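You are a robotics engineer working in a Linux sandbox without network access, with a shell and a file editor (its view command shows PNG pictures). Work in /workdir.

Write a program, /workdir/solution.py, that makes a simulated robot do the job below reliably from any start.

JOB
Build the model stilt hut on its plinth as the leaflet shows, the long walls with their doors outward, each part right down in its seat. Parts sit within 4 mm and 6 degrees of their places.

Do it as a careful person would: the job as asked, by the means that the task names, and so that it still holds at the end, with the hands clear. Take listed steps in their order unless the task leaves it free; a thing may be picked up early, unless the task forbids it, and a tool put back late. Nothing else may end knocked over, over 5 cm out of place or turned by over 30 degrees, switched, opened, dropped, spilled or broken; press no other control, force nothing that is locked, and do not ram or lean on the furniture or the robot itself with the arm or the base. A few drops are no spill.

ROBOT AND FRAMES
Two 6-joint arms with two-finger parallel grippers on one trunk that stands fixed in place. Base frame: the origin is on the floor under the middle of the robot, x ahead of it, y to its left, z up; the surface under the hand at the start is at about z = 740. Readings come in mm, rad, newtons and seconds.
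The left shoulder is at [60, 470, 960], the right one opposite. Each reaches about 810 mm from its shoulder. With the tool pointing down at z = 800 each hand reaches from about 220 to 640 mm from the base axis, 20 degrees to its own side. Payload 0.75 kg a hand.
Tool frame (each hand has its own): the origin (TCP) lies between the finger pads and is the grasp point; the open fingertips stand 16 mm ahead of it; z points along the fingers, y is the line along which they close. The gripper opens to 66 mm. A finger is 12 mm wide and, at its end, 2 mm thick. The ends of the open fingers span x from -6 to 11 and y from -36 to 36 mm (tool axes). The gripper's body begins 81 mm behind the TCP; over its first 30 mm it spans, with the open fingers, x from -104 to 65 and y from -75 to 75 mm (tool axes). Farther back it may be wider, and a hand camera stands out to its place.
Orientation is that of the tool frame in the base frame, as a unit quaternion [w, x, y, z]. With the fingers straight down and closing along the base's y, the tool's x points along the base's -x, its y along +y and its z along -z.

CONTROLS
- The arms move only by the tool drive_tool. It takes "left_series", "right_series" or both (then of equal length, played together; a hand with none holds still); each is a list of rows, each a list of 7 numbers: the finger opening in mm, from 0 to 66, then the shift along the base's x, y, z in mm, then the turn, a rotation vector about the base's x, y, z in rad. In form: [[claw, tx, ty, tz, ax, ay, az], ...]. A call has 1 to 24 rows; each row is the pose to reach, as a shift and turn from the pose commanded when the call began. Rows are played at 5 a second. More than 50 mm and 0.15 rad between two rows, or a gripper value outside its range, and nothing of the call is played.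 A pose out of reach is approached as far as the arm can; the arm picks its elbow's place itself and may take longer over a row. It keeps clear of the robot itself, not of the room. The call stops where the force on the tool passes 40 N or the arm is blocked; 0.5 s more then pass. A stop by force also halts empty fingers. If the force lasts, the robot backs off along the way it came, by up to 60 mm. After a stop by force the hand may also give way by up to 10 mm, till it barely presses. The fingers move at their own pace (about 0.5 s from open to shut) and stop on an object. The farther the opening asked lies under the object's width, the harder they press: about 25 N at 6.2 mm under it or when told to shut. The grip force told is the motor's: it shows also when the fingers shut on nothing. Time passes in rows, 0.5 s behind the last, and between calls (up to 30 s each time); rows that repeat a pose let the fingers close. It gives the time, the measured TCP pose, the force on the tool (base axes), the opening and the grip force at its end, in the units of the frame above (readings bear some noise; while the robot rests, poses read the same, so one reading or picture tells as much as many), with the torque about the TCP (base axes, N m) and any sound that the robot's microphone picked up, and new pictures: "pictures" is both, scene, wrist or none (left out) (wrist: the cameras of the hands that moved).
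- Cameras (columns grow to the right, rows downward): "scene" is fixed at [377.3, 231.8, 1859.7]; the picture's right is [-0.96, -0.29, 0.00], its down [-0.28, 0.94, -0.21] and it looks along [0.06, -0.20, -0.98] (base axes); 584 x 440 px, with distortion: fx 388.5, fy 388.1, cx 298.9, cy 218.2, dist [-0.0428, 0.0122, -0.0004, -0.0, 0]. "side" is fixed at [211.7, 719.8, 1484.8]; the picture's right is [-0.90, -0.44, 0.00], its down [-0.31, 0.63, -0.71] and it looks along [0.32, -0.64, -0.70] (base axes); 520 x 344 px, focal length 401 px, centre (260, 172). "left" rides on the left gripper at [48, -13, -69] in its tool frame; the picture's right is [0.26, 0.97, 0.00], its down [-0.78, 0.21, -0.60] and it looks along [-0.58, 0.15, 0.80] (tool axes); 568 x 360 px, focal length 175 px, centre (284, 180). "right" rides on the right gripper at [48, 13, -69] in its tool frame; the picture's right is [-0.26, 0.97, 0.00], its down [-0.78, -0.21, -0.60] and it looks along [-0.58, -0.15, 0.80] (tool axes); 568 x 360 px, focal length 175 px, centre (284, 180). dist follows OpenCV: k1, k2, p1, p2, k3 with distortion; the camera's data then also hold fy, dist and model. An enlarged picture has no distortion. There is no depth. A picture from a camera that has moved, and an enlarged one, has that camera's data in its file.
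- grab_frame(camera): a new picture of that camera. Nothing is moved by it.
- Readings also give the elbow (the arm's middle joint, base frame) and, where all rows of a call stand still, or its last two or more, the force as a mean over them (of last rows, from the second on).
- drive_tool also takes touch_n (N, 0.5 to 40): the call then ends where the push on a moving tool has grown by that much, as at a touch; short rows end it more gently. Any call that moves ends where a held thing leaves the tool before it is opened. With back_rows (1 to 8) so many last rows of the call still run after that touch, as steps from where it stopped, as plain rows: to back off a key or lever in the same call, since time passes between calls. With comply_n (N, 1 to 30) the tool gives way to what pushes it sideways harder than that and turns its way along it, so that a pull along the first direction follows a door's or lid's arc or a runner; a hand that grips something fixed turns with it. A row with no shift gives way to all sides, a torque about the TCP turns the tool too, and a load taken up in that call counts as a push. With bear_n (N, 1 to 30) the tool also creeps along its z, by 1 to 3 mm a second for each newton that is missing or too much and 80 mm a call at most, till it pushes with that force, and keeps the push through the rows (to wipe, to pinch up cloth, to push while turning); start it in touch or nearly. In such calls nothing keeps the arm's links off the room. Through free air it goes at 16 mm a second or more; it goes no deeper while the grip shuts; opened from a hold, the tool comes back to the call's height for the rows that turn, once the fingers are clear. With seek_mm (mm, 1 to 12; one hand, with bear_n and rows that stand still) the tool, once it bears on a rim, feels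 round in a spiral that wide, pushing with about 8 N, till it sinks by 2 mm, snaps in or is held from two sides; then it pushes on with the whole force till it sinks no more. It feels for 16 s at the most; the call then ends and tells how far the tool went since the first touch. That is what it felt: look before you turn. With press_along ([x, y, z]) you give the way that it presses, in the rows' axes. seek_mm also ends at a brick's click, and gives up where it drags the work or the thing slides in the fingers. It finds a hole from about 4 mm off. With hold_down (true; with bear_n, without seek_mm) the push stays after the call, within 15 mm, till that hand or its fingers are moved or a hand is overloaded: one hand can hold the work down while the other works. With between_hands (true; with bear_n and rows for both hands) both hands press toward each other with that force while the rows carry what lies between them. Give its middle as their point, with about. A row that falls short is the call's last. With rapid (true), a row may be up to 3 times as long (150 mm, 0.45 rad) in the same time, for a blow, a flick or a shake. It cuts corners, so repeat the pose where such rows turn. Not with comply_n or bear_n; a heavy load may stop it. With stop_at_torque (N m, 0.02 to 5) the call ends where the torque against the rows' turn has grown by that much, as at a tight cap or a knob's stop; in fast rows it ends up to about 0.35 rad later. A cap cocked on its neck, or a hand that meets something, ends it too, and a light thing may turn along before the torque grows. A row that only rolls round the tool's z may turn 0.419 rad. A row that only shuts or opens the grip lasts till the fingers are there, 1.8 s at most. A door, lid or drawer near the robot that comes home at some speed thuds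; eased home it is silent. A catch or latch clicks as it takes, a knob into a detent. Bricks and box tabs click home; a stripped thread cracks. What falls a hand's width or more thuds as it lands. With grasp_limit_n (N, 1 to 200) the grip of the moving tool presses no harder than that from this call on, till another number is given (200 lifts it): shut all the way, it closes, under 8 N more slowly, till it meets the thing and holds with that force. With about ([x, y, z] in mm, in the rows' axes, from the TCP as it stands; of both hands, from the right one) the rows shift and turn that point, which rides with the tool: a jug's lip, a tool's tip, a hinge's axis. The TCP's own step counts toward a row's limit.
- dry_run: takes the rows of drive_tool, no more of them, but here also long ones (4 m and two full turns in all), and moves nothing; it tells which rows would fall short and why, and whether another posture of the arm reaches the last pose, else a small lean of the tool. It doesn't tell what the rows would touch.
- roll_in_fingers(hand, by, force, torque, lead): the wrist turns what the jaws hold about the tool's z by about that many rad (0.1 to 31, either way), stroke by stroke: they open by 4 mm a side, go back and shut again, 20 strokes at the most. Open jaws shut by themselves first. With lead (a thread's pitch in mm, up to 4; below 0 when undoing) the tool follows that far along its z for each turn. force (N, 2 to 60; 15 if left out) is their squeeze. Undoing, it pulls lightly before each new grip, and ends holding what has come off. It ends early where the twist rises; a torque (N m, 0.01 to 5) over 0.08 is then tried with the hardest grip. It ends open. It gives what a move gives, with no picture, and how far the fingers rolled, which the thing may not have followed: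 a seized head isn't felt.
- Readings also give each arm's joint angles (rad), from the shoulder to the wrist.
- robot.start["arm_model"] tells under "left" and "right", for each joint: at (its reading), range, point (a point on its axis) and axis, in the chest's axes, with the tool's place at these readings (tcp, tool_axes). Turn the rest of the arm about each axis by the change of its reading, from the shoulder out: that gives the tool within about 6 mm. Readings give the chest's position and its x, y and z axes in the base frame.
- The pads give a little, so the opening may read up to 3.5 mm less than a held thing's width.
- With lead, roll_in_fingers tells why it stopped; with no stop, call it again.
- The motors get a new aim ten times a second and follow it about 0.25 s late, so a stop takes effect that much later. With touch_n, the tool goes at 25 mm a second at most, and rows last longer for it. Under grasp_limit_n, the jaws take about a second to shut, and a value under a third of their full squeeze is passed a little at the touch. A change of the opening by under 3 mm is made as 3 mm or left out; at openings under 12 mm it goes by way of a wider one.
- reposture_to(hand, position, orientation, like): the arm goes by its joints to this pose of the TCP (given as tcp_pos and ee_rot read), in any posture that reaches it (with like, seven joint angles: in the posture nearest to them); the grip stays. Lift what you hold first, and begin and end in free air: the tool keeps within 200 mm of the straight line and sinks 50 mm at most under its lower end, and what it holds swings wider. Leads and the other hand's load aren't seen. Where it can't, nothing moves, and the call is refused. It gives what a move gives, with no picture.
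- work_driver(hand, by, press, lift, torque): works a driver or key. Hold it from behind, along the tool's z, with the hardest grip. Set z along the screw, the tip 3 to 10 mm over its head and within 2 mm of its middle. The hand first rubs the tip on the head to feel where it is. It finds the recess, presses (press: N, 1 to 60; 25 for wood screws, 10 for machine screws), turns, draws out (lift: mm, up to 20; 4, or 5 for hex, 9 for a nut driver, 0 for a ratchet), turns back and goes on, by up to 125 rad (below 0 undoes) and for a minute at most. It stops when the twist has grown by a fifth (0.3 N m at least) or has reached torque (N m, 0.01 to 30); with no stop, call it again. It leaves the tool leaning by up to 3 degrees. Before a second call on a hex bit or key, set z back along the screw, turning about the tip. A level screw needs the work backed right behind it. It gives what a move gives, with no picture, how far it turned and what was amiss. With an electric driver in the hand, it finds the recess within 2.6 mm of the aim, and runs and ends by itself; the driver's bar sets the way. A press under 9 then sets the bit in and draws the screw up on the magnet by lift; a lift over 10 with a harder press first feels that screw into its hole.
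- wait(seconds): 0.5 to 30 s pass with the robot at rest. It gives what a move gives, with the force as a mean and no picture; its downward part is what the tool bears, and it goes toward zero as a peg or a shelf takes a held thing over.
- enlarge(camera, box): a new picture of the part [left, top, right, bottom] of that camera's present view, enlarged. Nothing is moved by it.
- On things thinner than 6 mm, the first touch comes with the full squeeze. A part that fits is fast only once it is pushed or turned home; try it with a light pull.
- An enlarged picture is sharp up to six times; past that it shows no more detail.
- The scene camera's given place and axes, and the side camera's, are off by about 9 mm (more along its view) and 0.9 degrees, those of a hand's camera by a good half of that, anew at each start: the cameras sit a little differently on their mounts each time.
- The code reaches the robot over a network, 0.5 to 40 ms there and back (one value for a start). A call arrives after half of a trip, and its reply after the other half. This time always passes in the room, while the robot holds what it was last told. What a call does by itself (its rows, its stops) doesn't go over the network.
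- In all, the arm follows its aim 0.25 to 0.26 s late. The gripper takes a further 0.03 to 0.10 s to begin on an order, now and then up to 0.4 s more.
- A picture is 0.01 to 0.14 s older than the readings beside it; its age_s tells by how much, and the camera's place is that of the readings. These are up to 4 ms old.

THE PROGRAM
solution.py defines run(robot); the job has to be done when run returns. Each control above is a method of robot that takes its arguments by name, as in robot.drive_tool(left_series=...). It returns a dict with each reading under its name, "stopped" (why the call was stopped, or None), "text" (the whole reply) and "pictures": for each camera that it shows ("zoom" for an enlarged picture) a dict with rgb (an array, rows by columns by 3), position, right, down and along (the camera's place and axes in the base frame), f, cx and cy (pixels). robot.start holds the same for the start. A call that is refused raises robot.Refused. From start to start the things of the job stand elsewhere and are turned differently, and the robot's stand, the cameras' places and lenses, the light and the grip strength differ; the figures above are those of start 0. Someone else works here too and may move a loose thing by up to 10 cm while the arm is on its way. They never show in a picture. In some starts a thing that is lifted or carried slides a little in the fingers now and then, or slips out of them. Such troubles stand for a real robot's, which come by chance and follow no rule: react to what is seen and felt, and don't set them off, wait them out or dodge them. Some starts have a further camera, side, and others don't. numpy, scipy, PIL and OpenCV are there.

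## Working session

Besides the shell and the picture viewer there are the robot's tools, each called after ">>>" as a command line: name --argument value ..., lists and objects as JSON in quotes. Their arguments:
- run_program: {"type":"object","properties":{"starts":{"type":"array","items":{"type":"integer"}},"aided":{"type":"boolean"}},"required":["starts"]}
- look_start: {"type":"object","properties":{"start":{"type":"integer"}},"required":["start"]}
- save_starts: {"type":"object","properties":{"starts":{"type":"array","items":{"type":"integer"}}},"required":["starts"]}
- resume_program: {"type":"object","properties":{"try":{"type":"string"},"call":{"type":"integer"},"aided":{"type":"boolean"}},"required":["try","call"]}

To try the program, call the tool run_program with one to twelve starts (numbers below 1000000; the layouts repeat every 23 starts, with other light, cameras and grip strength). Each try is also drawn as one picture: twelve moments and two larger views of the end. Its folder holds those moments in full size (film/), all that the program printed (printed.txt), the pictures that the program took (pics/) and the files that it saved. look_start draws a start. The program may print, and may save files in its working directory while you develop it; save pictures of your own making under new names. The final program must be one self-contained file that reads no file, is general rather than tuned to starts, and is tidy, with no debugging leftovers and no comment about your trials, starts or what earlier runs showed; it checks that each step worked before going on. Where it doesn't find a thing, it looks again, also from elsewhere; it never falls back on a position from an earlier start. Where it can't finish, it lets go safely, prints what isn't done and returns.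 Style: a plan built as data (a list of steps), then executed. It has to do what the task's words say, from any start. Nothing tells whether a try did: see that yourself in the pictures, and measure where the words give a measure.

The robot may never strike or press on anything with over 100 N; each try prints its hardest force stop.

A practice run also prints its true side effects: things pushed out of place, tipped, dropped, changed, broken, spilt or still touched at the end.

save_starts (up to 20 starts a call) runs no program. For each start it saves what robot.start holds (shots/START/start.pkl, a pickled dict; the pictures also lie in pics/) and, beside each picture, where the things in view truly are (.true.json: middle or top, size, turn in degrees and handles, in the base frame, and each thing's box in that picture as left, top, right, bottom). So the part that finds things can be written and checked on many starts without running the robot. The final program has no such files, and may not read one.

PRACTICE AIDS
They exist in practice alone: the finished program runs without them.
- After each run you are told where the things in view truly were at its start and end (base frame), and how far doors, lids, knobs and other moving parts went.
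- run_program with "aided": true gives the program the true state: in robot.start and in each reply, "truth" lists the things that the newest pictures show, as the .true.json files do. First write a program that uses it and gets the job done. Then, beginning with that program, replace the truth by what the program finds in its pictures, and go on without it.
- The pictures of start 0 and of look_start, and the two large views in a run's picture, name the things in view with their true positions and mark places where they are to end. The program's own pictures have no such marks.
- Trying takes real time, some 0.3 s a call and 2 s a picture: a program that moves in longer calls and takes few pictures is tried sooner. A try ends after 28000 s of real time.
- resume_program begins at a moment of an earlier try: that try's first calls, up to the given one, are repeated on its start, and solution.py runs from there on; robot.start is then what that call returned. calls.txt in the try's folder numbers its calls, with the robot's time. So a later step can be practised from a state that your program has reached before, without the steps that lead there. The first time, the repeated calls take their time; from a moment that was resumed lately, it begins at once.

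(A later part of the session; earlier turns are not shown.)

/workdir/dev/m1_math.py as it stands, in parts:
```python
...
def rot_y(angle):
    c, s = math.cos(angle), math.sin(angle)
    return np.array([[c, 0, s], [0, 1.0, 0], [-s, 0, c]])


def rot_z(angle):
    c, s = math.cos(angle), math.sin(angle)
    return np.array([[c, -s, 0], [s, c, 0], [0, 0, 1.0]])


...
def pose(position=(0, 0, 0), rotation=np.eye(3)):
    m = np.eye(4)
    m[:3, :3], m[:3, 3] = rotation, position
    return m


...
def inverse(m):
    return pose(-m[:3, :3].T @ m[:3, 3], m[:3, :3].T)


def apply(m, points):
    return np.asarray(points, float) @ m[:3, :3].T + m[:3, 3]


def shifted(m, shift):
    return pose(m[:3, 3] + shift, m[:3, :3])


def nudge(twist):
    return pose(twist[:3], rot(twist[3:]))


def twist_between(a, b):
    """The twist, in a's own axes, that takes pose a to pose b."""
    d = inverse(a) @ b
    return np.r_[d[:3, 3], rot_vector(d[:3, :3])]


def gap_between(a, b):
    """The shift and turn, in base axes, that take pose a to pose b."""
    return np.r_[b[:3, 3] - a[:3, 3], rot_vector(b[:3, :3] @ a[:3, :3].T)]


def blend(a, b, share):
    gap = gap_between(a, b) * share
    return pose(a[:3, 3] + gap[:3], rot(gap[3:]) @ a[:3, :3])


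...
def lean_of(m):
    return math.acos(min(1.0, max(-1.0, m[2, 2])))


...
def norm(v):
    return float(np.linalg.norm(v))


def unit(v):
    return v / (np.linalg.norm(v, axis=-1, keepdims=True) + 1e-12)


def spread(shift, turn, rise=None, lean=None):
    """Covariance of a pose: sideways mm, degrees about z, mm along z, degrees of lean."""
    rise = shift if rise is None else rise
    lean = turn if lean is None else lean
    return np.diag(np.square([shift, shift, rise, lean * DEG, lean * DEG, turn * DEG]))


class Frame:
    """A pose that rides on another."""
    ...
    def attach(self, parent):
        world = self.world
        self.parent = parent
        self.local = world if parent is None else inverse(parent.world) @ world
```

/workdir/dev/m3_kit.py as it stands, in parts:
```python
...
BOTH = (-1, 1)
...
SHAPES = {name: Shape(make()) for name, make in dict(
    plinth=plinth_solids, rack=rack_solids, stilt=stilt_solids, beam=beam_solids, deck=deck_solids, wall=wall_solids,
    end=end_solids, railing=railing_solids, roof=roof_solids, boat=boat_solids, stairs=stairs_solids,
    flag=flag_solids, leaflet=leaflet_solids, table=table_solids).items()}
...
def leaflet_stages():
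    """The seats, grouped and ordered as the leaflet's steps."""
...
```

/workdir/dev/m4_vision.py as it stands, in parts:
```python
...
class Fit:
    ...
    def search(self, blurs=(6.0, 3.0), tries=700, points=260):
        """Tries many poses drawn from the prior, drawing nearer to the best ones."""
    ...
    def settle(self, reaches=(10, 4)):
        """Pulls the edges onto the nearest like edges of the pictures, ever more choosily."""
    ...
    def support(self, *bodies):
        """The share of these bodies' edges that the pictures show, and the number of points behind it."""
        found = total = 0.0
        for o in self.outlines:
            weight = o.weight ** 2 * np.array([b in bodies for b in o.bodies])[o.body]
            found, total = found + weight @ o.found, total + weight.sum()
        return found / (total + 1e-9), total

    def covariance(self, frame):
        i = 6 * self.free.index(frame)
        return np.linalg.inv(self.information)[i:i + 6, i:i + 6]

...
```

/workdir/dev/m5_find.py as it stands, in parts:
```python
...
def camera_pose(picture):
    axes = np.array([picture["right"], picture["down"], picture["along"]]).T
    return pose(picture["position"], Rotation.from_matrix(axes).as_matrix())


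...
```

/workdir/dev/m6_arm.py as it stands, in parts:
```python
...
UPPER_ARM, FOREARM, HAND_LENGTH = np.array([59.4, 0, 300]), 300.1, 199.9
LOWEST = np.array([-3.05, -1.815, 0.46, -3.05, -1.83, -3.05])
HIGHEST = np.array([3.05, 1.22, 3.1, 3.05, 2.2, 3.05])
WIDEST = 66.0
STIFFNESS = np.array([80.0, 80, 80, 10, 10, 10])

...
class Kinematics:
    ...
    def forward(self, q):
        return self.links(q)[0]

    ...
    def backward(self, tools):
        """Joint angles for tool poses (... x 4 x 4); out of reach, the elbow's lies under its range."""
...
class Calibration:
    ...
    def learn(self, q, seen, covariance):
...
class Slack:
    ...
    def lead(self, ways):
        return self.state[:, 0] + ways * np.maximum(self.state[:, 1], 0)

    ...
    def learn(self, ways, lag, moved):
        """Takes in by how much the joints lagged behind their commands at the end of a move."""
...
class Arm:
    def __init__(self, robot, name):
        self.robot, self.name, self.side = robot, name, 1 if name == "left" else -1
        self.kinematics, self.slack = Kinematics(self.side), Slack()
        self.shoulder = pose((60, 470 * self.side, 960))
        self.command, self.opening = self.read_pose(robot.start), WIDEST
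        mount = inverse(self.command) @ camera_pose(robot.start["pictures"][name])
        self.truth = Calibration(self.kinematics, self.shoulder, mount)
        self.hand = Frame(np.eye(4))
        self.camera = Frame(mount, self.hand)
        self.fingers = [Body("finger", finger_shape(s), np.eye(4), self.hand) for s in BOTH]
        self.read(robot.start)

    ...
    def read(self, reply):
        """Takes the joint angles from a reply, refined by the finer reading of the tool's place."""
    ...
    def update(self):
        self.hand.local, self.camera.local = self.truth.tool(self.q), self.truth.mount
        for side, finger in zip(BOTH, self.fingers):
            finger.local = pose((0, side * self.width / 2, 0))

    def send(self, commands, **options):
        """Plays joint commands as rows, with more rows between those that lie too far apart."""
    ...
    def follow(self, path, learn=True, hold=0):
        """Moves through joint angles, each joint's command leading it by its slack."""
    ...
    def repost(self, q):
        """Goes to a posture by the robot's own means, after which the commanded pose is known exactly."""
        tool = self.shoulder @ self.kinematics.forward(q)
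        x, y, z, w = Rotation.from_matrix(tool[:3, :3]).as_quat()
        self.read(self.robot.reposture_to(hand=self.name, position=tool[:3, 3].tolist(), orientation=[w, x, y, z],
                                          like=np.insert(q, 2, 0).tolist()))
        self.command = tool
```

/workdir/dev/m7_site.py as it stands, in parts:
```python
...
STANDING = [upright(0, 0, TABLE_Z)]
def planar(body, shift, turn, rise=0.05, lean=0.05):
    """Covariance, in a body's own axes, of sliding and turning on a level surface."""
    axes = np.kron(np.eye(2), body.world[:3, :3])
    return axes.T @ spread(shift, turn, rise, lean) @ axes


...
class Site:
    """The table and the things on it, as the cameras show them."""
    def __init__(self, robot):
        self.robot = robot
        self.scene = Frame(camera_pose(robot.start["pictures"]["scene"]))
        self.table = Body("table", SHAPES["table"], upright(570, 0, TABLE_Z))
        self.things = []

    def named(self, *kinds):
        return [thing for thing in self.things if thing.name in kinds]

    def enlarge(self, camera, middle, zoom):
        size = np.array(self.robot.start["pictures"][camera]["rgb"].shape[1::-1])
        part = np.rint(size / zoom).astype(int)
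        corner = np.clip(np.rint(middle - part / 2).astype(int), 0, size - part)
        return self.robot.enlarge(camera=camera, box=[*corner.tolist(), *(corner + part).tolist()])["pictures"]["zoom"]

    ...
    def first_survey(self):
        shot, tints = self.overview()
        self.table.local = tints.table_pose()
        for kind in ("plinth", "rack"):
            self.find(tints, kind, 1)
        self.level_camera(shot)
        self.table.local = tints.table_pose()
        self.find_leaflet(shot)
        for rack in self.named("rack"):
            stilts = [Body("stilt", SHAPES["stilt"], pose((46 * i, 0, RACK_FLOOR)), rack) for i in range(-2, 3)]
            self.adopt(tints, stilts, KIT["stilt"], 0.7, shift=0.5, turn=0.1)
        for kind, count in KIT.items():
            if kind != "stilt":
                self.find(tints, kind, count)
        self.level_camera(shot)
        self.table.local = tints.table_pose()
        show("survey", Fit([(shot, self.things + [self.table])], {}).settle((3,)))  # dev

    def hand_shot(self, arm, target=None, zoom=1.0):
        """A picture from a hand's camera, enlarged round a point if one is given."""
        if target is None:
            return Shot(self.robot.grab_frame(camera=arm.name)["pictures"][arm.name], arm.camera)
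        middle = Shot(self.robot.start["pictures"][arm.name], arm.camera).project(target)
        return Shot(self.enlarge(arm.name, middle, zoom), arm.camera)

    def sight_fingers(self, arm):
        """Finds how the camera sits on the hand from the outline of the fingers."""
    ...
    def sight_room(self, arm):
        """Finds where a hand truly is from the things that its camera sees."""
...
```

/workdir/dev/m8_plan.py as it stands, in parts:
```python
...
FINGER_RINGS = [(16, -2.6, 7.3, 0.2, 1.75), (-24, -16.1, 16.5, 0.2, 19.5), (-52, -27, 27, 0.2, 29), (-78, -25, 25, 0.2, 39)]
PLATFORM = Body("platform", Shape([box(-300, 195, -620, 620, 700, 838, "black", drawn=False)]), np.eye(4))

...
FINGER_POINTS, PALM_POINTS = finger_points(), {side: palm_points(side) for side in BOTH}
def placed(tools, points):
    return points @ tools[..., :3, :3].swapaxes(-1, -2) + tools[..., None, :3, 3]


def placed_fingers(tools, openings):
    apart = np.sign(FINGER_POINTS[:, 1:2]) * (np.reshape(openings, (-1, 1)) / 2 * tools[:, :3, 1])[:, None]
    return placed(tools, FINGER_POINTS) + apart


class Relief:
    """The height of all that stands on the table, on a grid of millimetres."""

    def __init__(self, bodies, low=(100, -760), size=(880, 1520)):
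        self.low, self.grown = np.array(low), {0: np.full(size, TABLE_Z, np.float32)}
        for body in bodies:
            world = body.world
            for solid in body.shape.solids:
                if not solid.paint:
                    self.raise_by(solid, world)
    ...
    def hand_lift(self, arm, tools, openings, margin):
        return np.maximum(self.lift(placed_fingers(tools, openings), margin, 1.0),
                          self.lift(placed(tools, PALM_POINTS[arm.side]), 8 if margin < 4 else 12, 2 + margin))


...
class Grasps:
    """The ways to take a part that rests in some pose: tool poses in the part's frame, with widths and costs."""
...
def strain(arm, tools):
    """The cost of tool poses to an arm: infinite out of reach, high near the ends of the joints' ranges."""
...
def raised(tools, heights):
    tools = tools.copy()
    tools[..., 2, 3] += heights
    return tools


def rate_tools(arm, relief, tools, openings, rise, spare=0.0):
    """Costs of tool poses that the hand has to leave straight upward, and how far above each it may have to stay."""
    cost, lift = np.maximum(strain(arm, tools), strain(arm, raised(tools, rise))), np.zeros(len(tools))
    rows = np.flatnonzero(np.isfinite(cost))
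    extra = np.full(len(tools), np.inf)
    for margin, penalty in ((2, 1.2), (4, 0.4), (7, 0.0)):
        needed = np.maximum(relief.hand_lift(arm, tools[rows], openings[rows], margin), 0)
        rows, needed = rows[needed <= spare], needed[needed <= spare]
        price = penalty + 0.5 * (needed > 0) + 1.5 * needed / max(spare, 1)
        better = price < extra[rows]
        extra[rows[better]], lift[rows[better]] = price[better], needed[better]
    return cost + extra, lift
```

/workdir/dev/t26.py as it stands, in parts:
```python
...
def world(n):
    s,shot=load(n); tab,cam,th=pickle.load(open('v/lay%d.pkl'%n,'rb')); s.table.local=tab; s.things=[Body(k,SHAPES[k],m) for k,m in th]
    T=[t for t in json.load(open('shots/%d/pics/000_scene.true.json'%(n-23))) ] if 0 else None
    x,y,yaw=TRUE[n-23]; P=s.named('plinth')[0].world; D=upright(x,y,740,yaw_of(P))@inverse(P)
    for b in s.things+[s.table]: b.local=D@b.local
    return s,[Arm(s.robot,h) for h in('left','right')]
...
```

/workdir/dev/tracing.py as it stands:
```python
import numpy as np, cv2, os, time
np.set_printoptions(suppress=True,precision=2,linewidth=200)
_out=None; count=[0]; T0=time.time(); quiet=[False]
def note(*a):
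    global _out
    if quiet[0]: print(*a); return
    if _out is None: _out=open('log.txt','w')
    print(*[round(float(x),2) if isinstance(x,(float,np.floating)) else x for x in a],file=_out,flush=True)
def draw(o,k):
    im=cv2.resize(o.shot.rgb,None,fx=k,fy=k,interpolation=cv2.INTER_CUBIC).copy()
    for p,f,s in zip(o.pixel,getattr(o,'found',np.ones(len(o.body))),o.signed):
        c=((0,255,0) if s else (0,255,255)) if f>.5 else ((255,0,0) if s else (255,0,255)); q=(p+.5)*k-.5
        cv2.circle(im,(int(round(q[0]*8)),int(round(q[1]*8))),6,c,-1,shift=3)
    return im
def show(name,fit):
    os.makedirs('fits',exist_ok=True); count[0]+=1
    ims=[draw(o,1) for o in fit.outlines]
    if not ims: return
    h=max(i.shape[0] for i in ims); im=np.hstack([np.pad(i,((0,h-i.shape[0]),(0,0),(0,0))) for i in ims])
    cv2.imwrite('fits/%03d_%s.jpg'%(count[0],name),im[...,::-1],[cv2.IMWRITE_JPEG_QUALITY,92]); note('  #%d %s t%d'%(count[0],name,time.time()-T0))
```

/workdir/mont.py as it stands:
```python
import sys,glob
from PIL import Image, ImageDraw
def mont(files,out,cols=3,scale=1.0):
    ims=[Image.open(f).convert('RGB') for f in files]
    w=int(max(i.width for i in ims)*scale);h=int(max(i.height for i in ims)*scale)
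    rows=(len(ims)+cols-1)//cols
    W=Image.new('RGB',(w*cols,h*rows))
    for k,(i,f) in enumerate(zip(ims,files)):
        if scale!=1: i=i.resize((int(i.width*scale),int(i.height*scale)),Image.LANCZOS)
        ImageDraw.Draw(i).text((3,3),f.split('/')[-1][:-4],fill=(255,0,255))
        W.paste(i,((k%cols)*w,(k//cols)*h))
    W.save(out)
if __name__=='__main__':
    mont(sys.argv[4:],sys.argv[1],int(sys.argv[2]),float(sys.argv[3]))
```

```bash
cd /workdir && python3 - <<'EOF'
import re
p='dev/m6_arm.py'; s=open(p).read()
s=s.replace("STIFFNESS = np.array([80.0, 80, 80, 10, 10, 10])","STIFFNESS = np.array([43.0, 265, 227, 10, 37, 10.4])")
s=s.replace("""        self.hand = Frame(np.eye(4))
""","""        self.hand, self.bias = Frame(np.eye(4)), np.eye(4)
""")
s=s.replace("""        self.hand.local, self.camera.local = self.truth.tool(self.q), self.truth.mount
        for side, finger in zip(BOTH, self.fingers):
            finger.local = pose((0, side * self.width / 2, 0))
""","""        self.hand.local, self.camera.local = self.truth.tool(self.q) @ self.bias, self.truth.mount
        for side, finger in zip(BOTH, self.fingers):
            finger.local = pose((0, side * self.width / 2, 0))

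    def joints(self, tools):
        return self.truth.joints(tools @ inverse(self.bias))
""")
open(p,'w').write(s)
p='dev/m7_site.py'; s=open(p).read()
s=s.replace("""        self.robot = robot
        self.scene = Frame(camera_pose(robot.start["pictures"]["scene"]))
""","""        self.robot, self.lenses = robot, robot.start["pictures"]
        self.scene = Frame(camera_pose(self.lenses["scene"]))
""").replace('self.robot.start["pictures"][','self.lenses[')
open(p,'w').write(s)
p='dev/m8_plan.py'; s=open(p).read()
s=s.replace("""        return np.maximum(self.lift(placed_fingers(tools, openings), margin, 1.0),
                          self.lift(placed(tools, PALM_POINTS[arm.side]), 8 if margin < 4 else 12, 2 + margin))
""","""        return np.max([self.lift(placed_fingers(tools, openings), margin, 1.0), self.lift(forearms(arm, tools), 44, 45),
                       self.lift(placed(tools, PALM_POINTS[arm.side]), 8 if margin < 4 else 12, 2 + margin)], axis=0)
""")
s=s.replace('''class Relief:
''','''def forearms(arm, tools):
    """Points along the forearm for each tool pose."""
    wrist, lift = tools[:, :3, 3] - HAND_LENGTH * tools[:, :3, 2], arm.truth.joints(tools)[:, 1:2]
    outward, (a, _, b) = unit((wrist - arm.shoulder[:3, 3]) * (1, 1, 0)), UPPER_ARM
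    elbow = arm.shoulder[:3, 3] + outward * (a * np.cos(lift) + b * np.sin(lift)) + UP * (b * np.cos(lift) - a * np.sin(lift))
    return np.linspace(wrist, elbow, 10, axis=1)


class Relief:
''')
s=s[:s.index("def rate_tools")]+'''def lifted(arm, tool, height):
    """A tool pose raised, and drawn toward the shoulder as far as it takes to keep it in reach."""
    tool = raised(tool, height)
    wrist = tool[:3, 3] - HAND_LENGTH * tool[:3, 2] - arm.truth.shoulder[:3, 3]
    excess = norm(wrist[:2]) - math.sqrt(REACH ** 2 - wrist[2] ** 2)
    return shifted(tool, -max(excess, 0) * unit(wrist * (1, 1, 0)))


def rate_tools(arm, relief, tools, openings, rise, spare=0.0):
    """Costs of tool poses that the hand has to leave straight upward, and how far above each it may have to stay."""
    keys = np.round(np.c_[tools.reshape(-1, 16), openings] + 0.00123, 2)
    first, back = np.unique(keys, axis=0, return_index=True, return_inverse=True)[1:]
    tools, openings, back = tools[first], openings[first], back.ravel()
    cost, lift = np.maximum(strain(arm, tools), strain(arm, raised(tools, rise))), np.zeros(len(tools))
    rows = np.flatnonzero(np.isfinite(cost))
    extra = np.full(len(tools), np.inf)
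    for margin, penalty in ((2, 1.2), (4, 0.4), (7, 0.0)):
        needed = np.maximum(relief.hand_lift(arm, tools[rows], openings[rows], margin), 0)
        rows, needed = rows[needed <= spare], needed[needed <= spare]
        price = penalty + 0.5 * (needed > 0) + 1.5 * needed / max(spare, 1)
        better = price < extra[rows]
        extra[rows[better]], lift[rows[better]] = price[better], needed[better]
    return (cost + extra)[back], lift[back]
'''
s=s.replace("PLATFORM = Body","REACH = 597.0\nPLATFORM = Body")
open(p,'w').write(s)
EOF
cat > dev/m9_hand.py <<'EOF'
from m8_plan import *
# ---------------------------------------------------------------- what one hand can do


class Trouble(Exception):
    """Things aren't as they should be; the step has to begin again."""


def eased(first, last, rows):
    """So many steps between two sets of joint angles, shorter ones at both ends."""
    steps = np.minimum(np.minimum(np.arange(1, rows + 3), np.arange(rows + 2, 0, -1)), 3)
    return list(first + np.outer(np.cumsum(steps) / steps.sum(), last - first))


class Hand(Arm):
    def __init__(self, site, name):
        super().__init__(site.robot, name)
        self.site, self.held = site, None
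        self.parking = self.aimed((80, 250, 1080), -85, 0, 0)

    def aimed(self, position, heading, tilt, roll):
        """A tool pose given for the left hand, in degrees, mirrored for the right one."""
        s = self.side
        return pose(np.multiply(position, (1, s, 1)), rot_z(s * heading * DEG) @ rot_y(math.pi - tilt * DEG) @ rot_z(s * roll * DEG))

    def relief(self, *without):
        return Relief([thing for thing in self.site.things if thing is not self.held and thing not in without] + [PLATFORM])

    def intrusion(self, relief, tools, margin):
        """By how much the hand and what it holds would have to rise to be clear at each pose."""
        need = relief.hand_lift(self, tools, np.full(len(tools), max(self.width, self.opening)), margin)
        if self.held:
            need = np.maximum(need, relief.lift(placed(tools @ self.held.local, self.held.shape.start), margin, 1.0))
        return need

    # ---- moving

    def crossing(self, first, last):
        tools = [self.kinematics.forward(q) for q in np.linspace(first, last, 9)]
        gaps = np.array([gap_between(a, b) for a, b in zip(tools, tools[1:])])
        pace = max(np.linalg.norm(gaps[:, :3], axis=1).max() / 42, np.linalg.norm(gaps[:, 3:], axis=1).max() / 0.125)
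        return eased(first, last, math.ceil(8 * pace))

    def route(self, goal):
        """Joint angles that lead up, across and down to a pose, no higher than it takes to clear everything."""
        relief, ends = self.relief(), (self.hand.world, goal)
        for level in np.arange(min(end[2, 3] for end in ends), 1150, 12):
            rises = [np.linspace(0, h, math.ceil(h / 14) + 1) for h in (max(level - end[2, 3], 0) for end in ends)]
            up, down = (np.array([lifted(self, end, h) for h in rise]) for end, rise in zip(ends, rises))
            first, last = (np.clip(self.joints(leg), LOWEST, HIGHEST) for leg in (up, down))
            across = self.crossing(first[-1], last[-1])
            tools = np.array([self.truth.tool(q) for q in np.linspace(first[-1], last[-1], 2 * len(across))])
            drawn_in = [tool for leg in (up, down) for tool in leg if norm(tool[:2, 3] - leg[0, :2, 3]) > 2]
            if (self.intrusion(relief, tools, 12).max() < -8
                    and (not drawn_in or self.intrusion(relief, np.array(drawn_in), 2).max() < 0)):
                return [*first[1:], *first[1:][-1:], *across, *last[1:][-1:], *last[-2::-1]]
        raise Trouble("there is no free way for the hand")

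    def travel(self, goal):
        path, self.bias = self.route(goal), np.eye(4)
        if self.follow(path, hold=1):
            raise Trouble("the hand was stopped on its way")

    def move(self, goal, pace=8.0, learn=True):
        """Moves the tool along a straight line, by so many mm a row."""
        start = self.hand.world
        gap = gap_between(start, goal)
        count = math.ceil(max(norm(gap[:3]) / pace, norm(gap[3:]) / 0.05, 0.1))
        return self.follow([self.joints(blend(start, goal, (i + 1) / count)) for i in range(count)], learn)

    def steady(self, goal, within, point=(0, 0, 0), tries=3):
        """Moves to a pose and corrects what the joints' friction leaves, till a point of the tool is near enough sideways."""
        for _ in range(tries):
            self.move(goal)
            miss = apply(goal, point) - apply(self.hand.world, point)
            note("  steady", miss)  # dev
            if norm(miss * (1, 1, 0.4)) < within:
                break

    def lower(self, goal, past=0.0):
        """Goes down in short steps to a pose or so far past it; tells how far above it the hand has come to rest."""
        above, stuck = self.hand.world[2, 3] - goal[2, 3], 0
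        while above > 0.7 - past and stuck < 2:
            aim = max(above - 4.0 - 2.0 * stuck, -past - 1.0 * stuck)
            stopped = self.move(raised(goal, aim), 3.0, learn=False)
            now = self.hand.world[2, 3] - goal[2, 3]
            note("  lower", aim, gap_between(goal, self.hand.world) * [1, 1, 1, 57, 57, 57], np.array(self.reply[self.name + "_contact_force"]), stopped)  # dev
            stuck = 2 if stopped else stuck + 1 if above - now < 0.3 * (above - aim) else 0
            above = now
        return above

    def relax(self):
        """Stops pushing on what the hand touches."""
        self.send([self.q + self.slack.lead(0)])

    def set_opening(self, opening):
        self.opening = float(np.clip(opening, 0, WIDEST))
        self.send([self.kinematics.backward(inverse(self.shoulder) @ self.command)] * 2)

    def park(self):
        if norm(self.hand.world[:3, 3] - self.parking[:3, 3]) > 60:
            self.travel(self.parking)

    # ---- looking

    def look(self, point, sought, doubt, zoom=2.2):
        """Corrects the poses of the hand and of the things near a point; tells how well the sought one's edges agree."""
        site = self.site
        shots = [site.hand_shot(self), site.hand_shot(self, point, zoom)]
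        near = [thing for thing in site.things if thing.name != "leaflet"
                and norm(apply(thing.world, thing.shape.middle) - point) < 170 + thing.shape.radius]
        others = site.things + self.fingers + [site.table]
        free = {self.hand: spread(1.2, 0.3)}
        for thing in near:
            if thing.parent is None:
                free[thing] = planar(thing, 1.0, 0.3) if thing.name == "plinth" else planar(thing, 2.0, 2.0)
            elif thing is not self.held:
                thing.local, free[thing] = thing.home, spread(0.5, 0.5, 0.3, 0.6)
        known = [thing for thing in near if thing is not sought]
        if known:
            Fit([(shots[0], known)], {frame: free[frame] for frame in free if frame is not sought}, others).settle((6,))
        Fit([(shots[0], [sought])], {sought: doubt}, others, 3.0).search((4.0, 2.0), 400, 200).settle((4,))
        fit = Fit([(shot, near) for shot in shots], {**free, sought: doubt}, others).settle((5, 3))
        show("look", fit)  # dev
        seen = self.hand.local
        self.truth.learn(self.q, self.camera.world, fit.covariance(self.hand) + spread(0.7, 0.15))
        self.bias = inverse(self.truth.tool(self.q)) @ seen
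        camera = self.camera.world
        self.update()
        note("  look", sought.name, np.array(fit.support(sought)), "all", np.array(fit.support(*near)), "bias", twist_between(np.eye(4), self.bias) * [1, 1, 1, 57, 57, 57], "sd", np.sqrt(np.diag(fit.covariance(sought))) * [1, 1, 1, 57, 57, 57])  # dev
        return fit.support(sought)[0]

    # ---- taking and putting

    def free_opening(self, relief, tool, width, most):
        """The widest opening up to so much over a width at which the fingers keep clear at a pose."""
        for extra in np.arange(most, 5, -2.0):
            opening = min(width + extra, WIDEST)
            if relief.lift(placed_fingers(tool[None], [opening]), 3, 0.0)[0] < 0:
                return opening
        return min(width + 5, WIDEST)

    def pick(self, part, grasp, width):
        relief = self.relief(part)
        self.opening = self.free_opening(relief, part.world @ grasp, width, 21)
        top = apply(part.world, part.shape.corners)[:, 2].max()
        over = top - placed_fingers((part.world @ grasp)[None], [width])[0, :, 2].min()
        self.travel(lifted(self, part.world @ grasp, over + 22))
        for doubt in (planar(part, 5, 6), planar(part, 1.5, 2)) if part.parent is None else (spread(0.7, 0.7),) * 2:
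            if self.look(apply(part.world @ grasp, (0, 0, 8)), part, doubt) < 0.5:
                raise Trouble(f"the {part.name} isn't where it was")
            self.steady(raised(part.world @ grasp, over + 4), 1.5)
        goal = part.world @ grasp
        self.move(raised(goal, 5), 4.0)
        if self.lower(goal) > 3:
            raise Trouble(f"the fingers don't get down to the {part.name}")
        self.set_opening(0)
        off = twist_between(goal, self.hand.world) * (1, 0, 1, 0, 1, 0)
        note("  gripped", self.width, width, off)  # dev
        if not -4.5 < self.width - width < 2:
            raise Trouble(f"the fingers don't hold the {part.name}")
        self.held, part.parent, part.local = part, self.hand, inverse(grasp @ nudge(off))
        self.move(raised(self.hand.world, 20), 5.0, learn=False)

    def holding(self, place):
        """The tool pose that puts the held part at a place."""
        return place @ inverse(self.held.local)

    def align(self, aim, height, within):
        """Hovers the held part over its place, which aim tells, till the pictures show it near enough."""
        part = self.held
        for attempt in range(5):
            place = aim()
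            doubt = spread(2.5, 4.0, 2.5, 4.0) if attempt == 0 else spread(0.7, 1.0)
            if self.width < 3 or self.look(apply(place, (0, 0, 10)), part, doubt) < 0.45:
                raise Trouble(f"the {part.name} has slipped")
            place = aim()
            misses = apply(part.world, part.feet) - apply(raised(place, height), part.feet)
            note("  align", gap_between(place, part.world) * [1, 1, 1, 57, 57, 57], "in hand", twist_between(part.was, part.local) * [1, 1, 1, 57, 57, 57])  # dev
            if np.linalg.norm(misses * (1, 1, 0.3), axis=1).max() < within:
                break
            self.steady(self.holding(raised(place, height)), 0.7 * within, part.local[:3, 3])
        return place

    def release(self, width):
        part = self.held
        self.relax()
        self.set_opening(self.free_opening(self.relief(), self.hand.world, width, 17))
        part.attach(None)
        self.held = None
        top = apply(part.world, part.shape.corners)[:, 2].max()
        over = top - placed_fingers(self.hand.world[None], [width])[0, :, 2].min()
        self.move(lifted(self, self.hand.world, over + 8), 5.0, learn=False)
EOF
cat > dev/m10_build.py <<'EOF'
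from m9_hand import *
import collections
# ---------------------------------------------------------------- the job

Carry = collections.namedtuple("Carry", "cost hand part grasp width place lift")
TOUR = [((380, 300, 960), -30, 0, 0), ((420, 120, 950), -45, 25, 80), ((470, 200, 960), 0, 30, -100),
        ((400, 60, 950), -80, 30, 0), ((450, 250, 950), -20, 20, 160)]


class Builder:
    def __init__(self, robot):
        self.site = Site(robot)
        self.hands = [Hand(self.site, name) for name in ("left", "right")]
        self.stages, self.grasps = leaflet_stages(), {}

    @property
    def plinth(self):
        return self.site.named("plinth")[0]

    def survey(self):
        for hand in self.hands:
            hand.repost(hand.joints(hand.parking))
        self.site.first_survey()

    def calibrate(self, hand):
        self.clear_for(hand)
        hand.travel(hand.aimed((400, 330, 1000), -20, 0, 0))
        for opening in (30, WIDEST):
            hand.set_opening(opening)
            self.site.sight_fingers(hand)
        for view in TOUR:
            hand.travel(hand.aimed(*view))
            self.site.sight_room(hand)

    def clear_for(self, hand):
        for other in self.hands:
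            if other is not hand:
                other.park()

    def grasps_of(self, part):
        if part.name not in self.grasps:
            self.grasps[part.name] = Grasps(part.name, STANDING[0])
        return self.grasps[part.name]

    def loose(self, kind):
        return [part for part in self.site.named(kind) if part.parent is not self.plinth]

    def direct(self, seat):
        """The best way to carry a part to a seat in one grasp."""
        best = Carry(np.inf, *[None] * 6)
        for hand in self.hands:
            parts = self.loose(seat.kind)
            grasps, relief = self.grasps_of(parts[0]), hand.relief()
            tools = (self.plinth.world @ np.array(seat.variants))[:, None] @ grasps.tools
            openings = np.tile(np.minimum(grasps.widths + 5, WIDEST), len(tools))
            spare = 38 if seat.kind == "end" else seat.depth - 4.5
            puts, lifts = (a.reshape(len(tools), -1) for a in rate_tools(hand, relief, tools.reshape(-1, 4, 4), openings, seat.depth + 12, spare))
            for part in parts:
                picks = rate_tools(hand, hand.relief(part), part.world @ grasps.tools, np.minimum(grasps.widths + 9, WIDEST), 30)[0]
                costs = puts + picks + grasps.costs
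                v, g = np.unravel_index(costs.argmin(), costs.shape)
                if costs[v, g] < best.cost:
                    best = Carry(costs[v, g], hand, part, grasps.tools[g], grasps.widths[g], seat.variants[v], lifts[v, g])
        return best

    def guided(self, seat, place):
        """A seat's place, shifted and turned as the parts that guide it are seen to stand."""
        if not seat.guides:
            return self.plinth.world @ place
        given = np.array([(x, y, place[2, 3] + seat.depth) for _, (x, y) in seat.guides])
        seen = np.array([apply(guide.part.local @ inverse(guide.part.home), point) for (guide, _), point in zip(seat.guides, given)])
        turn = rot_z(math.asin(np.cross(unit(given[1] - given[0]), unit(seen[1] - seen[0]))[2]))
        return self.plinth.world @ pose((seen.mean(0) - turn @ given.mean(0)) * (1, 1, 0), turn) @ place

    def fill(self, seat):
        carry = self.direct(seat)
        if not np.isfinite(carry.cost):
            raise Trouble("no way")
        hand, part = carry.hand, carry.part
        note("==", seat.label, hand.name, "cost", carry.cost, "lift", carry.lift, "tilt", lean_of(-(carry.grasp)) / DEG, "at", carry.grasp[:3, 3], "t", hand.reply["t"])  # dev
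        self.clear_for(hand)
        hand.pick(part, carry.grasp, carry.width)
        part.was = part.local  # dev
        part.feet = np.array([apply(inverse(carry.place), (x, y, carry.place[2, 3])) for _, (x, y) in seat.guides] or [(0, 0, 0)])
        aim = lambda: self.guided(seat, carry.place)
        hand.travel(lifted(hand, hand.holding(raised(aim(), seat.depth)), 14))
        place = hand.align(aim, seat.depth + 3, 0.7)
        above = hand.lower(hand.holding(raised(place, carry.lift)), 0 if carry.lift else 2.0) + carry.lift
        note("  rests", above)  # dev
        if above > seat.depth - 4:
            hand.look(apply(place, (0, 0, 10)), part, spread(2, 3))
            raise Trouble("stuck")
        hand.release(carry.width)
        part.parent, part.local, part.home, seat.part = self.plinth, carry.place, carry.place, part
        hand.look(apply(place, part.shape.middle), part, spread(1, 1.5, 3, 2))
        note("  seated", twist_between(part.home, part.local) * [1, 1, 1, 57, 57, 57])  # dev


def make_plan(builder):
    plan = [("survey", builder.survey, ())] + [("calibrate", builder.calibrate, (hand,)) for hand in builder.hands]
    return plan + [(seat.label, builder.fill, (seat,)) for stage in builder.stages for seat in stage]
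EOF
sed -i 's/stilts = \[Body("stilt", SHAPES\["stilt"\], pose((46 \* i, 0, RACK_FLOOR)), rack) for i in range(-2, 3)\]/&\n            for stilt in stilts:\n                stilt.home = stilt.local/' dev/m7_site.py
cat > dev/harness.py <<'EOF'
"dev runner with checkpoints"
import pickle, glob, os, traceback, time, json
import m3_kit, tracing
class P(pickle.Pickler):
    def persistent_id(s,o):
        if o is s.robot: return 'robot'
        for k,v in m3_kit.SHAPES.items():
            if o is v: return 'shape:'+k
class U(pickle.Unpickler):
    def persistent_load(s,i): return s.robot if i=='robot' else m3_kit.SHAPES[i[6:]]
def save(robot,obj,name):
    with open(name,'wb') as f: p=P(f); p.robot=robot; p.dump(obj)
def load(robot,name):
    with open(name,'rb') as f: u=U(f); u.robot=robot; return u.load()
class Counting:
    "wraps the robot, counts calls"
    def __init__(s,robot,n=0): s._r=robot; s.n=n; s.start=robot.start; s.Refused=robot.Refused; s.truth=robot.start.get('truth')
    def __getattr__(s,k):
        f=getattr(s._r,k)
        def g(**a):
            s.n+=1; r=f(**a); s.truth=r.get('truth',s.truth); return r
        return g
EOF
cat > solution.py <<'EOF'
import sys; sys.path.insert(0,'/workdir/dev')
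from m10_build import *
import harness, traceback
def run(robot):
    robot=harness.Counting(robot)
    b=Builder(robot); plan=make_plan(b)
    for i,(name,action,args) in enumerate(plan[:5]):
        harness.save(robot,(b,robot.n),'ck%02d.pkl'%i); note('STEP',i,name,'call',robot.n)
        try: action(*args)
        except Exception: note(traceback.format_exc()); break
EOF
python3 -c "
import sys; sys.path.insert(0,'dev'); import m10_build"
```

```text
(no output)
```

>>> run_program --starts '[0]'

```text
start 0: the program ran to its end; ended at 165 s after 133 calls; force stops 0; side effects: none; picture: runs/019_start0/film.png
truly, at the start (base frame, mm): hut plinth middle [528.0, 5.0, 755.0], turned -97.0 degrees; dark stilt middle [375.0, 269.0, 782.0], turned -91.0 degrees; dark stilt middle [375.0, 223.0, 782.0], turned -91.0 degrees; dark stilt middle [374.0, 177.0, 782.0], turned -91.0 degrees; dark stilt middle [373.0, 131.0, 782.0], turned -91.0 degrees; dark beam middle [488.0, 177.0, 754.0], turned -97.0 degrees; deck board middle [517.0, 262.0, 747.0], turned -4.0 degrees; long wall middle [375.0, -175.0, 768.0], turned 78.0 degrees; white end wall middle [498.0, -164.0, 764.0], turned -135.0 degrees; roof half middle [602.0, -194.0, 762.0], turned -87.0 degrees; white railing middle [689.0, -417.0, 756.0], turned 160.0 degrees; dark beam middle [360.0, -13.0, 754.0], turned 170.0 degrees; deck board middle [592.0, 412.0, 747.0], turned 15.0 degrees; long wall middle [428.0, -211.0, 768.0], turned -101.0 degrees; white end wall middle [607.0, -291.0, 764.0], turned 130.0 degrees; roof half middle [708.0, -296.0, 762.0], turned 72.0 degrees
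truly, at the end (base frame, mm): hut plinth middle [528.0, 5.0, 755.0], turned -96.0 degrees; dark stilt middle [519.0, 53.0, 785.0], turned -3.0 degrees; dark stilt middle [602.0, 44.0, 785.0], turned -38.0 degrees; dark stilt middle [374.0, 177.0, 782.0], turned -91.0 degrees; dark stilt middle [373.0, 131.0, 782.0], turned -91.0 degrees; dark beam middle [488.0, 177.0, 754.0], turned -97.0 degrees; deck board middle [517.0, 262.0, 747.0], turned -4.0 degrees; long wall middle [375.0, -175.0, 768.0], turned 78.0 degrees; white end wall middle [498.0, -164.0, 764.0], turned -135.0 degrees; roof half middle [602.0, -194.0, 762.0], turned -87.0 degrees; white railing middle [689.0, -417.0, 756.0], turned 160.0 degrees; dark beam middle [360.0, -13.0, 754.0], turned 170.0 degrees; deck board middle [592.0, 412.0, 747.0], turned 15.0 degrees; long wall middle [428.0, -211.0, 768.0], turned -101.0 degrees; white end wall middle [607.0, -291.0, 764.0], turned 130.0 degrees; roof half middle [708.0, -296.0, 762.0], turned 72.0 degrees
```

```bash
cd /workdir/runs/019_start0 && sed -n '/STEP 3/,$p' log.txt | cut -c1-220; tail -3 calls.txt; ls fits
```

```text
STEP 3 front left stilt call 47
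== front left stilt left cost 1.26 lift 0.0 tilt 23.0 at [ 1.11 -0.64 59.6 ] t 55.2
  #16 look t66
  look stilt [  0.85 118.6 ] all [   0.9  1139.48] bias [ 0.37 -0.51 -0.01 -0.17  0.07  0.05] sd [0.54 0.35 0.59 0.35 0.49 0.7 ]
  steady [ 2.08 -1.9   1.85]
  steady [ 2.08 -2.14  3.42]
  steady [ 0.88 -1.31  2.66]
  #17 look t68
  look stilt [  0.91 127.72] all [   0.89 1112.84] bias [ 0.37 -0.5  -0.07 -0.15  0.01 -0.08] sd [0.54 0.31 0.52 0.32 0.5  0.69]
  steady [1.28 0.47 0.96]
  lower 1.44 [ 0.3  -1.07  1.17 -0.12 -0.19 -0.  ] [1.1 0.3 3.9] None
  lower -0.0 [ 0.36  0.68 -0.74  0.03  0.08  0.19] [-3.5  0.4  2.4] None
  gripped 12.6 13.9 [ 1.27 -0.    0.36  0.    0.   -0.  ]
  #18 look t76
  look stilt [  0.83 119.84] all [  0.91 840.12] bias [ 0.44 -0.16 -0.12  0.03 -0.04  0.09] sd [0.59 0.3  0.76 0.58 1.3  3.84]
  align [-4.1   0.93 27.21  1.98  3.39 -0.92] in hand [ 1.35 -0.77 -0.84 -1.39 -3.09 -0.23]
  steady [ 1.28 -1.34  5.69]
  steady [ 0.94 -0.11  2.09]
  steady [-0.15  0.47  0.39]
  #19 look t79
  look stilt [  0.85 116.72] all [  0.92 795.2 ] bias [ 0.29 -0.25 -0.02 -0.07  0.01  0.12] sd [0.48 0.26 0.48 0.41 0.76 0.99]
  align [ 0.31 -0.66 20.36 -0.08 -0.13 -0.18] in hand [ 1.33 -0.7  -1.   -1.33 -3.07 -0.28]
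  steady [-0.39  1.02 -0.39]
  steady [-0.11  0.74 -0.55]
  steady [ 0.36  0.15 -0.03]
  #20 look t81
  look stilt [  0.9  129.24] all [  0.92 798.44] bias [ 0.33 -0.09  0.18 -0.04  0.03  0.09] sd [0.37 0.21 0.46 0.38 0.75 0.99]
  align [-1.4   0.59 19.96  0.03  0.38 -0.11] in hand [ 2.56 -1.17 -1.72 -1.37 -3.49 -0.38]
  steady [ 0.61 -0.1   0.81]
  steady [-0.44 -0.81  0.72]
  steady [ 1.21 -1.2   1.36]
  #21 look t83
  look stilt [  0.88 136.24] all [  0.92 798.32] bias [ 0.19 -0.08  0.03 -0.05  0.01  0.08] sd [0.36 0.2  0.45 0.39 0.74 0.99]
  align [-1.47  1.06 19.85  0.27  1.01  0.2 ] in hand [ 2.86 -1.04 -1.66 -1.32 -4.25 -0.3 ]
  steady [ 0.06 -0.57  1.65]
  steady [ 0.38 -0.14  0.46]
  #22 look t85
  look stilt [  0.82 118.92] all [  0.92 792.28] bias [ 0.09 -0.08  0.03 -0.07 -0.    0.1 ] sd [0.44 0.24 0.47 0.42 0.77 0.99]
  align [-0.13  0.29 20.64  0.42  0.42 -0.12] in hand [ 2.79 -1.24 -1.59 -1.84 -4.63 -0.36]
  lower 16.68 [-0.37  0.08 17.1  -0.02  0.02 -0.16] [ 12.9 -11.3  -3.3] None
  lower 13.1 [-0.94  0.42 12.5   0.24  0.02 -0.17] [-3.9  3.6  2.8] None
  lower 8.5 [-0.59  0.6   8.83  0.14  0.17 -0.03] [-10.4   9.2   2. ] None
  lower 4.83 [ 0.23  0.38  5.65  0.01  0.09 -0.03] [-7.9  6.8  3.5] None
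  lower 1.65 [ 0.25  0.29  3.57 -0.05 -0.24 -0.07] [-1.3  1.9  3.9] None
  lower -0.43 [ 0.47 -0.38  1.89 -0.29 -0.25 -0.08] [-6.1  5.4  3.8] None
  lower -2.0 [ 0.58 -0.35  0.93 -0.06 -0.24 -0.1 ] [-10.1   8.8   3.2] None
  lower -3.0 [ 0.48 -0.53 -0.29 -0.29 -0.32 -0.09] [-0.1  0.1  3.5] None
  lower -2.0 [ 0.03  0.49 -0.91 -0.14  0.06  0.08] [-3.6  3.9  1.1] None
  lower -2.0 [ 0.12  0.41 -0.97 -0.14  0.02  0.13] [ 0.1 -0.1  3.3] None
  lower -3.0 [ 0.09  0.31 -0.96 -0.06 -0.05  0.04] [-7.3  6.5  3.8] None
  rests -0.96
  #23 look t96
  look stilt [  0.93 126.68] all [  0.94 888.72] bias [-0.25  0.05 -0.13  0.01  0.05  0.11] sd [0.81 0.43 0.88 0.5  0.98 1.48]
  seated [-0.38 -0.05 -0.62 -0.32 -0.53 -0.03]
STEP 4 back left stilt call 100
== back left stilt left cost 2.27 lift 0.0 tilt 40.0 at [ 3.49 -0.93 58.98] t 133.5
  #24 look t100
  look stilt [  0.95 141.08] all [   0.88 1091.44] bias [-0.12 -0.13  0.14 -0.07 -0.11  0.08] sd [0.56 0.23 0.5  0.25 0.53 0.7 ]
  steady [-0.41  0.31  1.82]
  #25 look t101
  look stilt [  0.93 154.84] all [   0.87 1100.84] bias [-0.04 -0.23  0.36 -0.11 -0.13  0.  ] sd [0.57 0.21 0.39 0.24 0.54 0.7 ]
  steady [ 0.81 -0.56  0.42]
  lower 0.21 [-1.54 -0.31 -0.49 -0.09  0.33 -0.4 ] [0.7 0.1 3.5] None
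  gripped 12.6 13.9 [ 0.64 -0.    1.07  0.    0.   -0.  ]
  #26 look t109
  look stilt [  0.87 153.44] all [  0.95 548.44] bias [-0.07 -0.06 -0.17 -0.11  0.02 -0.08] sd [0.5  0.16 0.42 0.36 1.64 3.9 ]
  align [-0.75  1.02 26.79 -0.41 -0.43  0.27] in hand [-1.78  0.08 -0.42  0.03  1.42  0.13]
  steady [ 1.12 -1.01  1.69]
  steady [ 0.26  0.43 -0.82]
  steady [-0.01  0.07 -0.26]
  #27 look t112
  look stilt [  0.87 149.6 ] all [  0.95 527.6 ] bias [ 0.01 -0.08  0.07 -0.14  0.   -0.08] sd [0.39 0.15 0.33 0.3  0.86 0.99]
  align [-0.   -0.11 20.87  0.04  0.13  0.06] in hand [-1.66  0.06 -0.55 -0.    1.31  0.14]
  lower 16.87 [-0.29  0.74 17.33  0.24  0.09  0.1 ] [-4.2  1.8  5.9] None
  lower 13.33 [ 0.33 -0.23 16.22 -0.03 -0.11  0.23] [-5.8  4.   5.3] None
  lower 10.22 [ 0.06  0.05 10.11  0.17 -0.1  -0.14] [ 0.8 -1.4  4. ] None
  lower 6.11 [ 0.36  0.39  6.56  0.11 -0.03 -0.02] [-0.2 -0.5  4.1] None
  lower 2.56 [ 0.23  0.1   3.35  0.1  -0.03 -0.06] [-1.4 -0.1  3.9] None
  lower -0.65 [ 0.17  0.33  0.22  0.09  0.03 -0.03] [-1.7  0.   4.7] None
  lower -2.0 [ 0.18  0.22 -0.6   0.11 -0.02 -0.08] [-3.   2.7  6.1] None
  lower -2.0 [ 0.25  0.24 -0.68  0.11 -0.03 -0.07] [-4.2  3.7  6.1] None
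  lower -3.0 [ 0.3   0.19 -0.7   0.09 -0.07 -0.05] [-5.7  3.2  7.7] None
  rests -0.7
  #28 look t123
  look stilt [  0.86 169.12] all [  0.94 518.12] bias [-0.24 -0.17 -0.33 -0.21  0.04  0.01] sd [0.84 0.31 0.62 0.32 1.02 1.48]
  seated [-0.53  0.13 -0.55 -0.71 -0.72  0.03]
131 165.4 s drive_tool
132 165.4 s grab_frame
133 165.5 s enlarge
001_survey.jpg
002_fingers.jpg
003_fingers.jpg
004_room.jpg
005_room.jpg
006_room.jpg
007_room.jpg
008_room.jpg
009_fingers.jpg
010_fingers.jpg
011_room.jpg
012_room.jpg
013_room.jpg
014_room.jpg
015_room.jpg
016_look.jpg
017_look.jpg
018_look.jpg
019_look.jpg
020_look.jpg
021_look.jpg
022_look.jpg
023_look.jpg
024_look.jpg
025_look.jpg
026_look.jpg
027_look.jpg
028_look.jpg
```

```bash
cd /workdir && python3 mont.py v/a.png 1 1.3 runs/019_start0/fits/017_look.jpg runs/019_start0/fits/019_look.jpg runs/019_start0/fits/020_look.jpg runs/019_start0/fits/027_look.jpg; python3 -c "
from PIL import Image; print(Image.open('runs/019_start0/fits/017_look.jpg').size)"
```

```text
(1136, 360)
```

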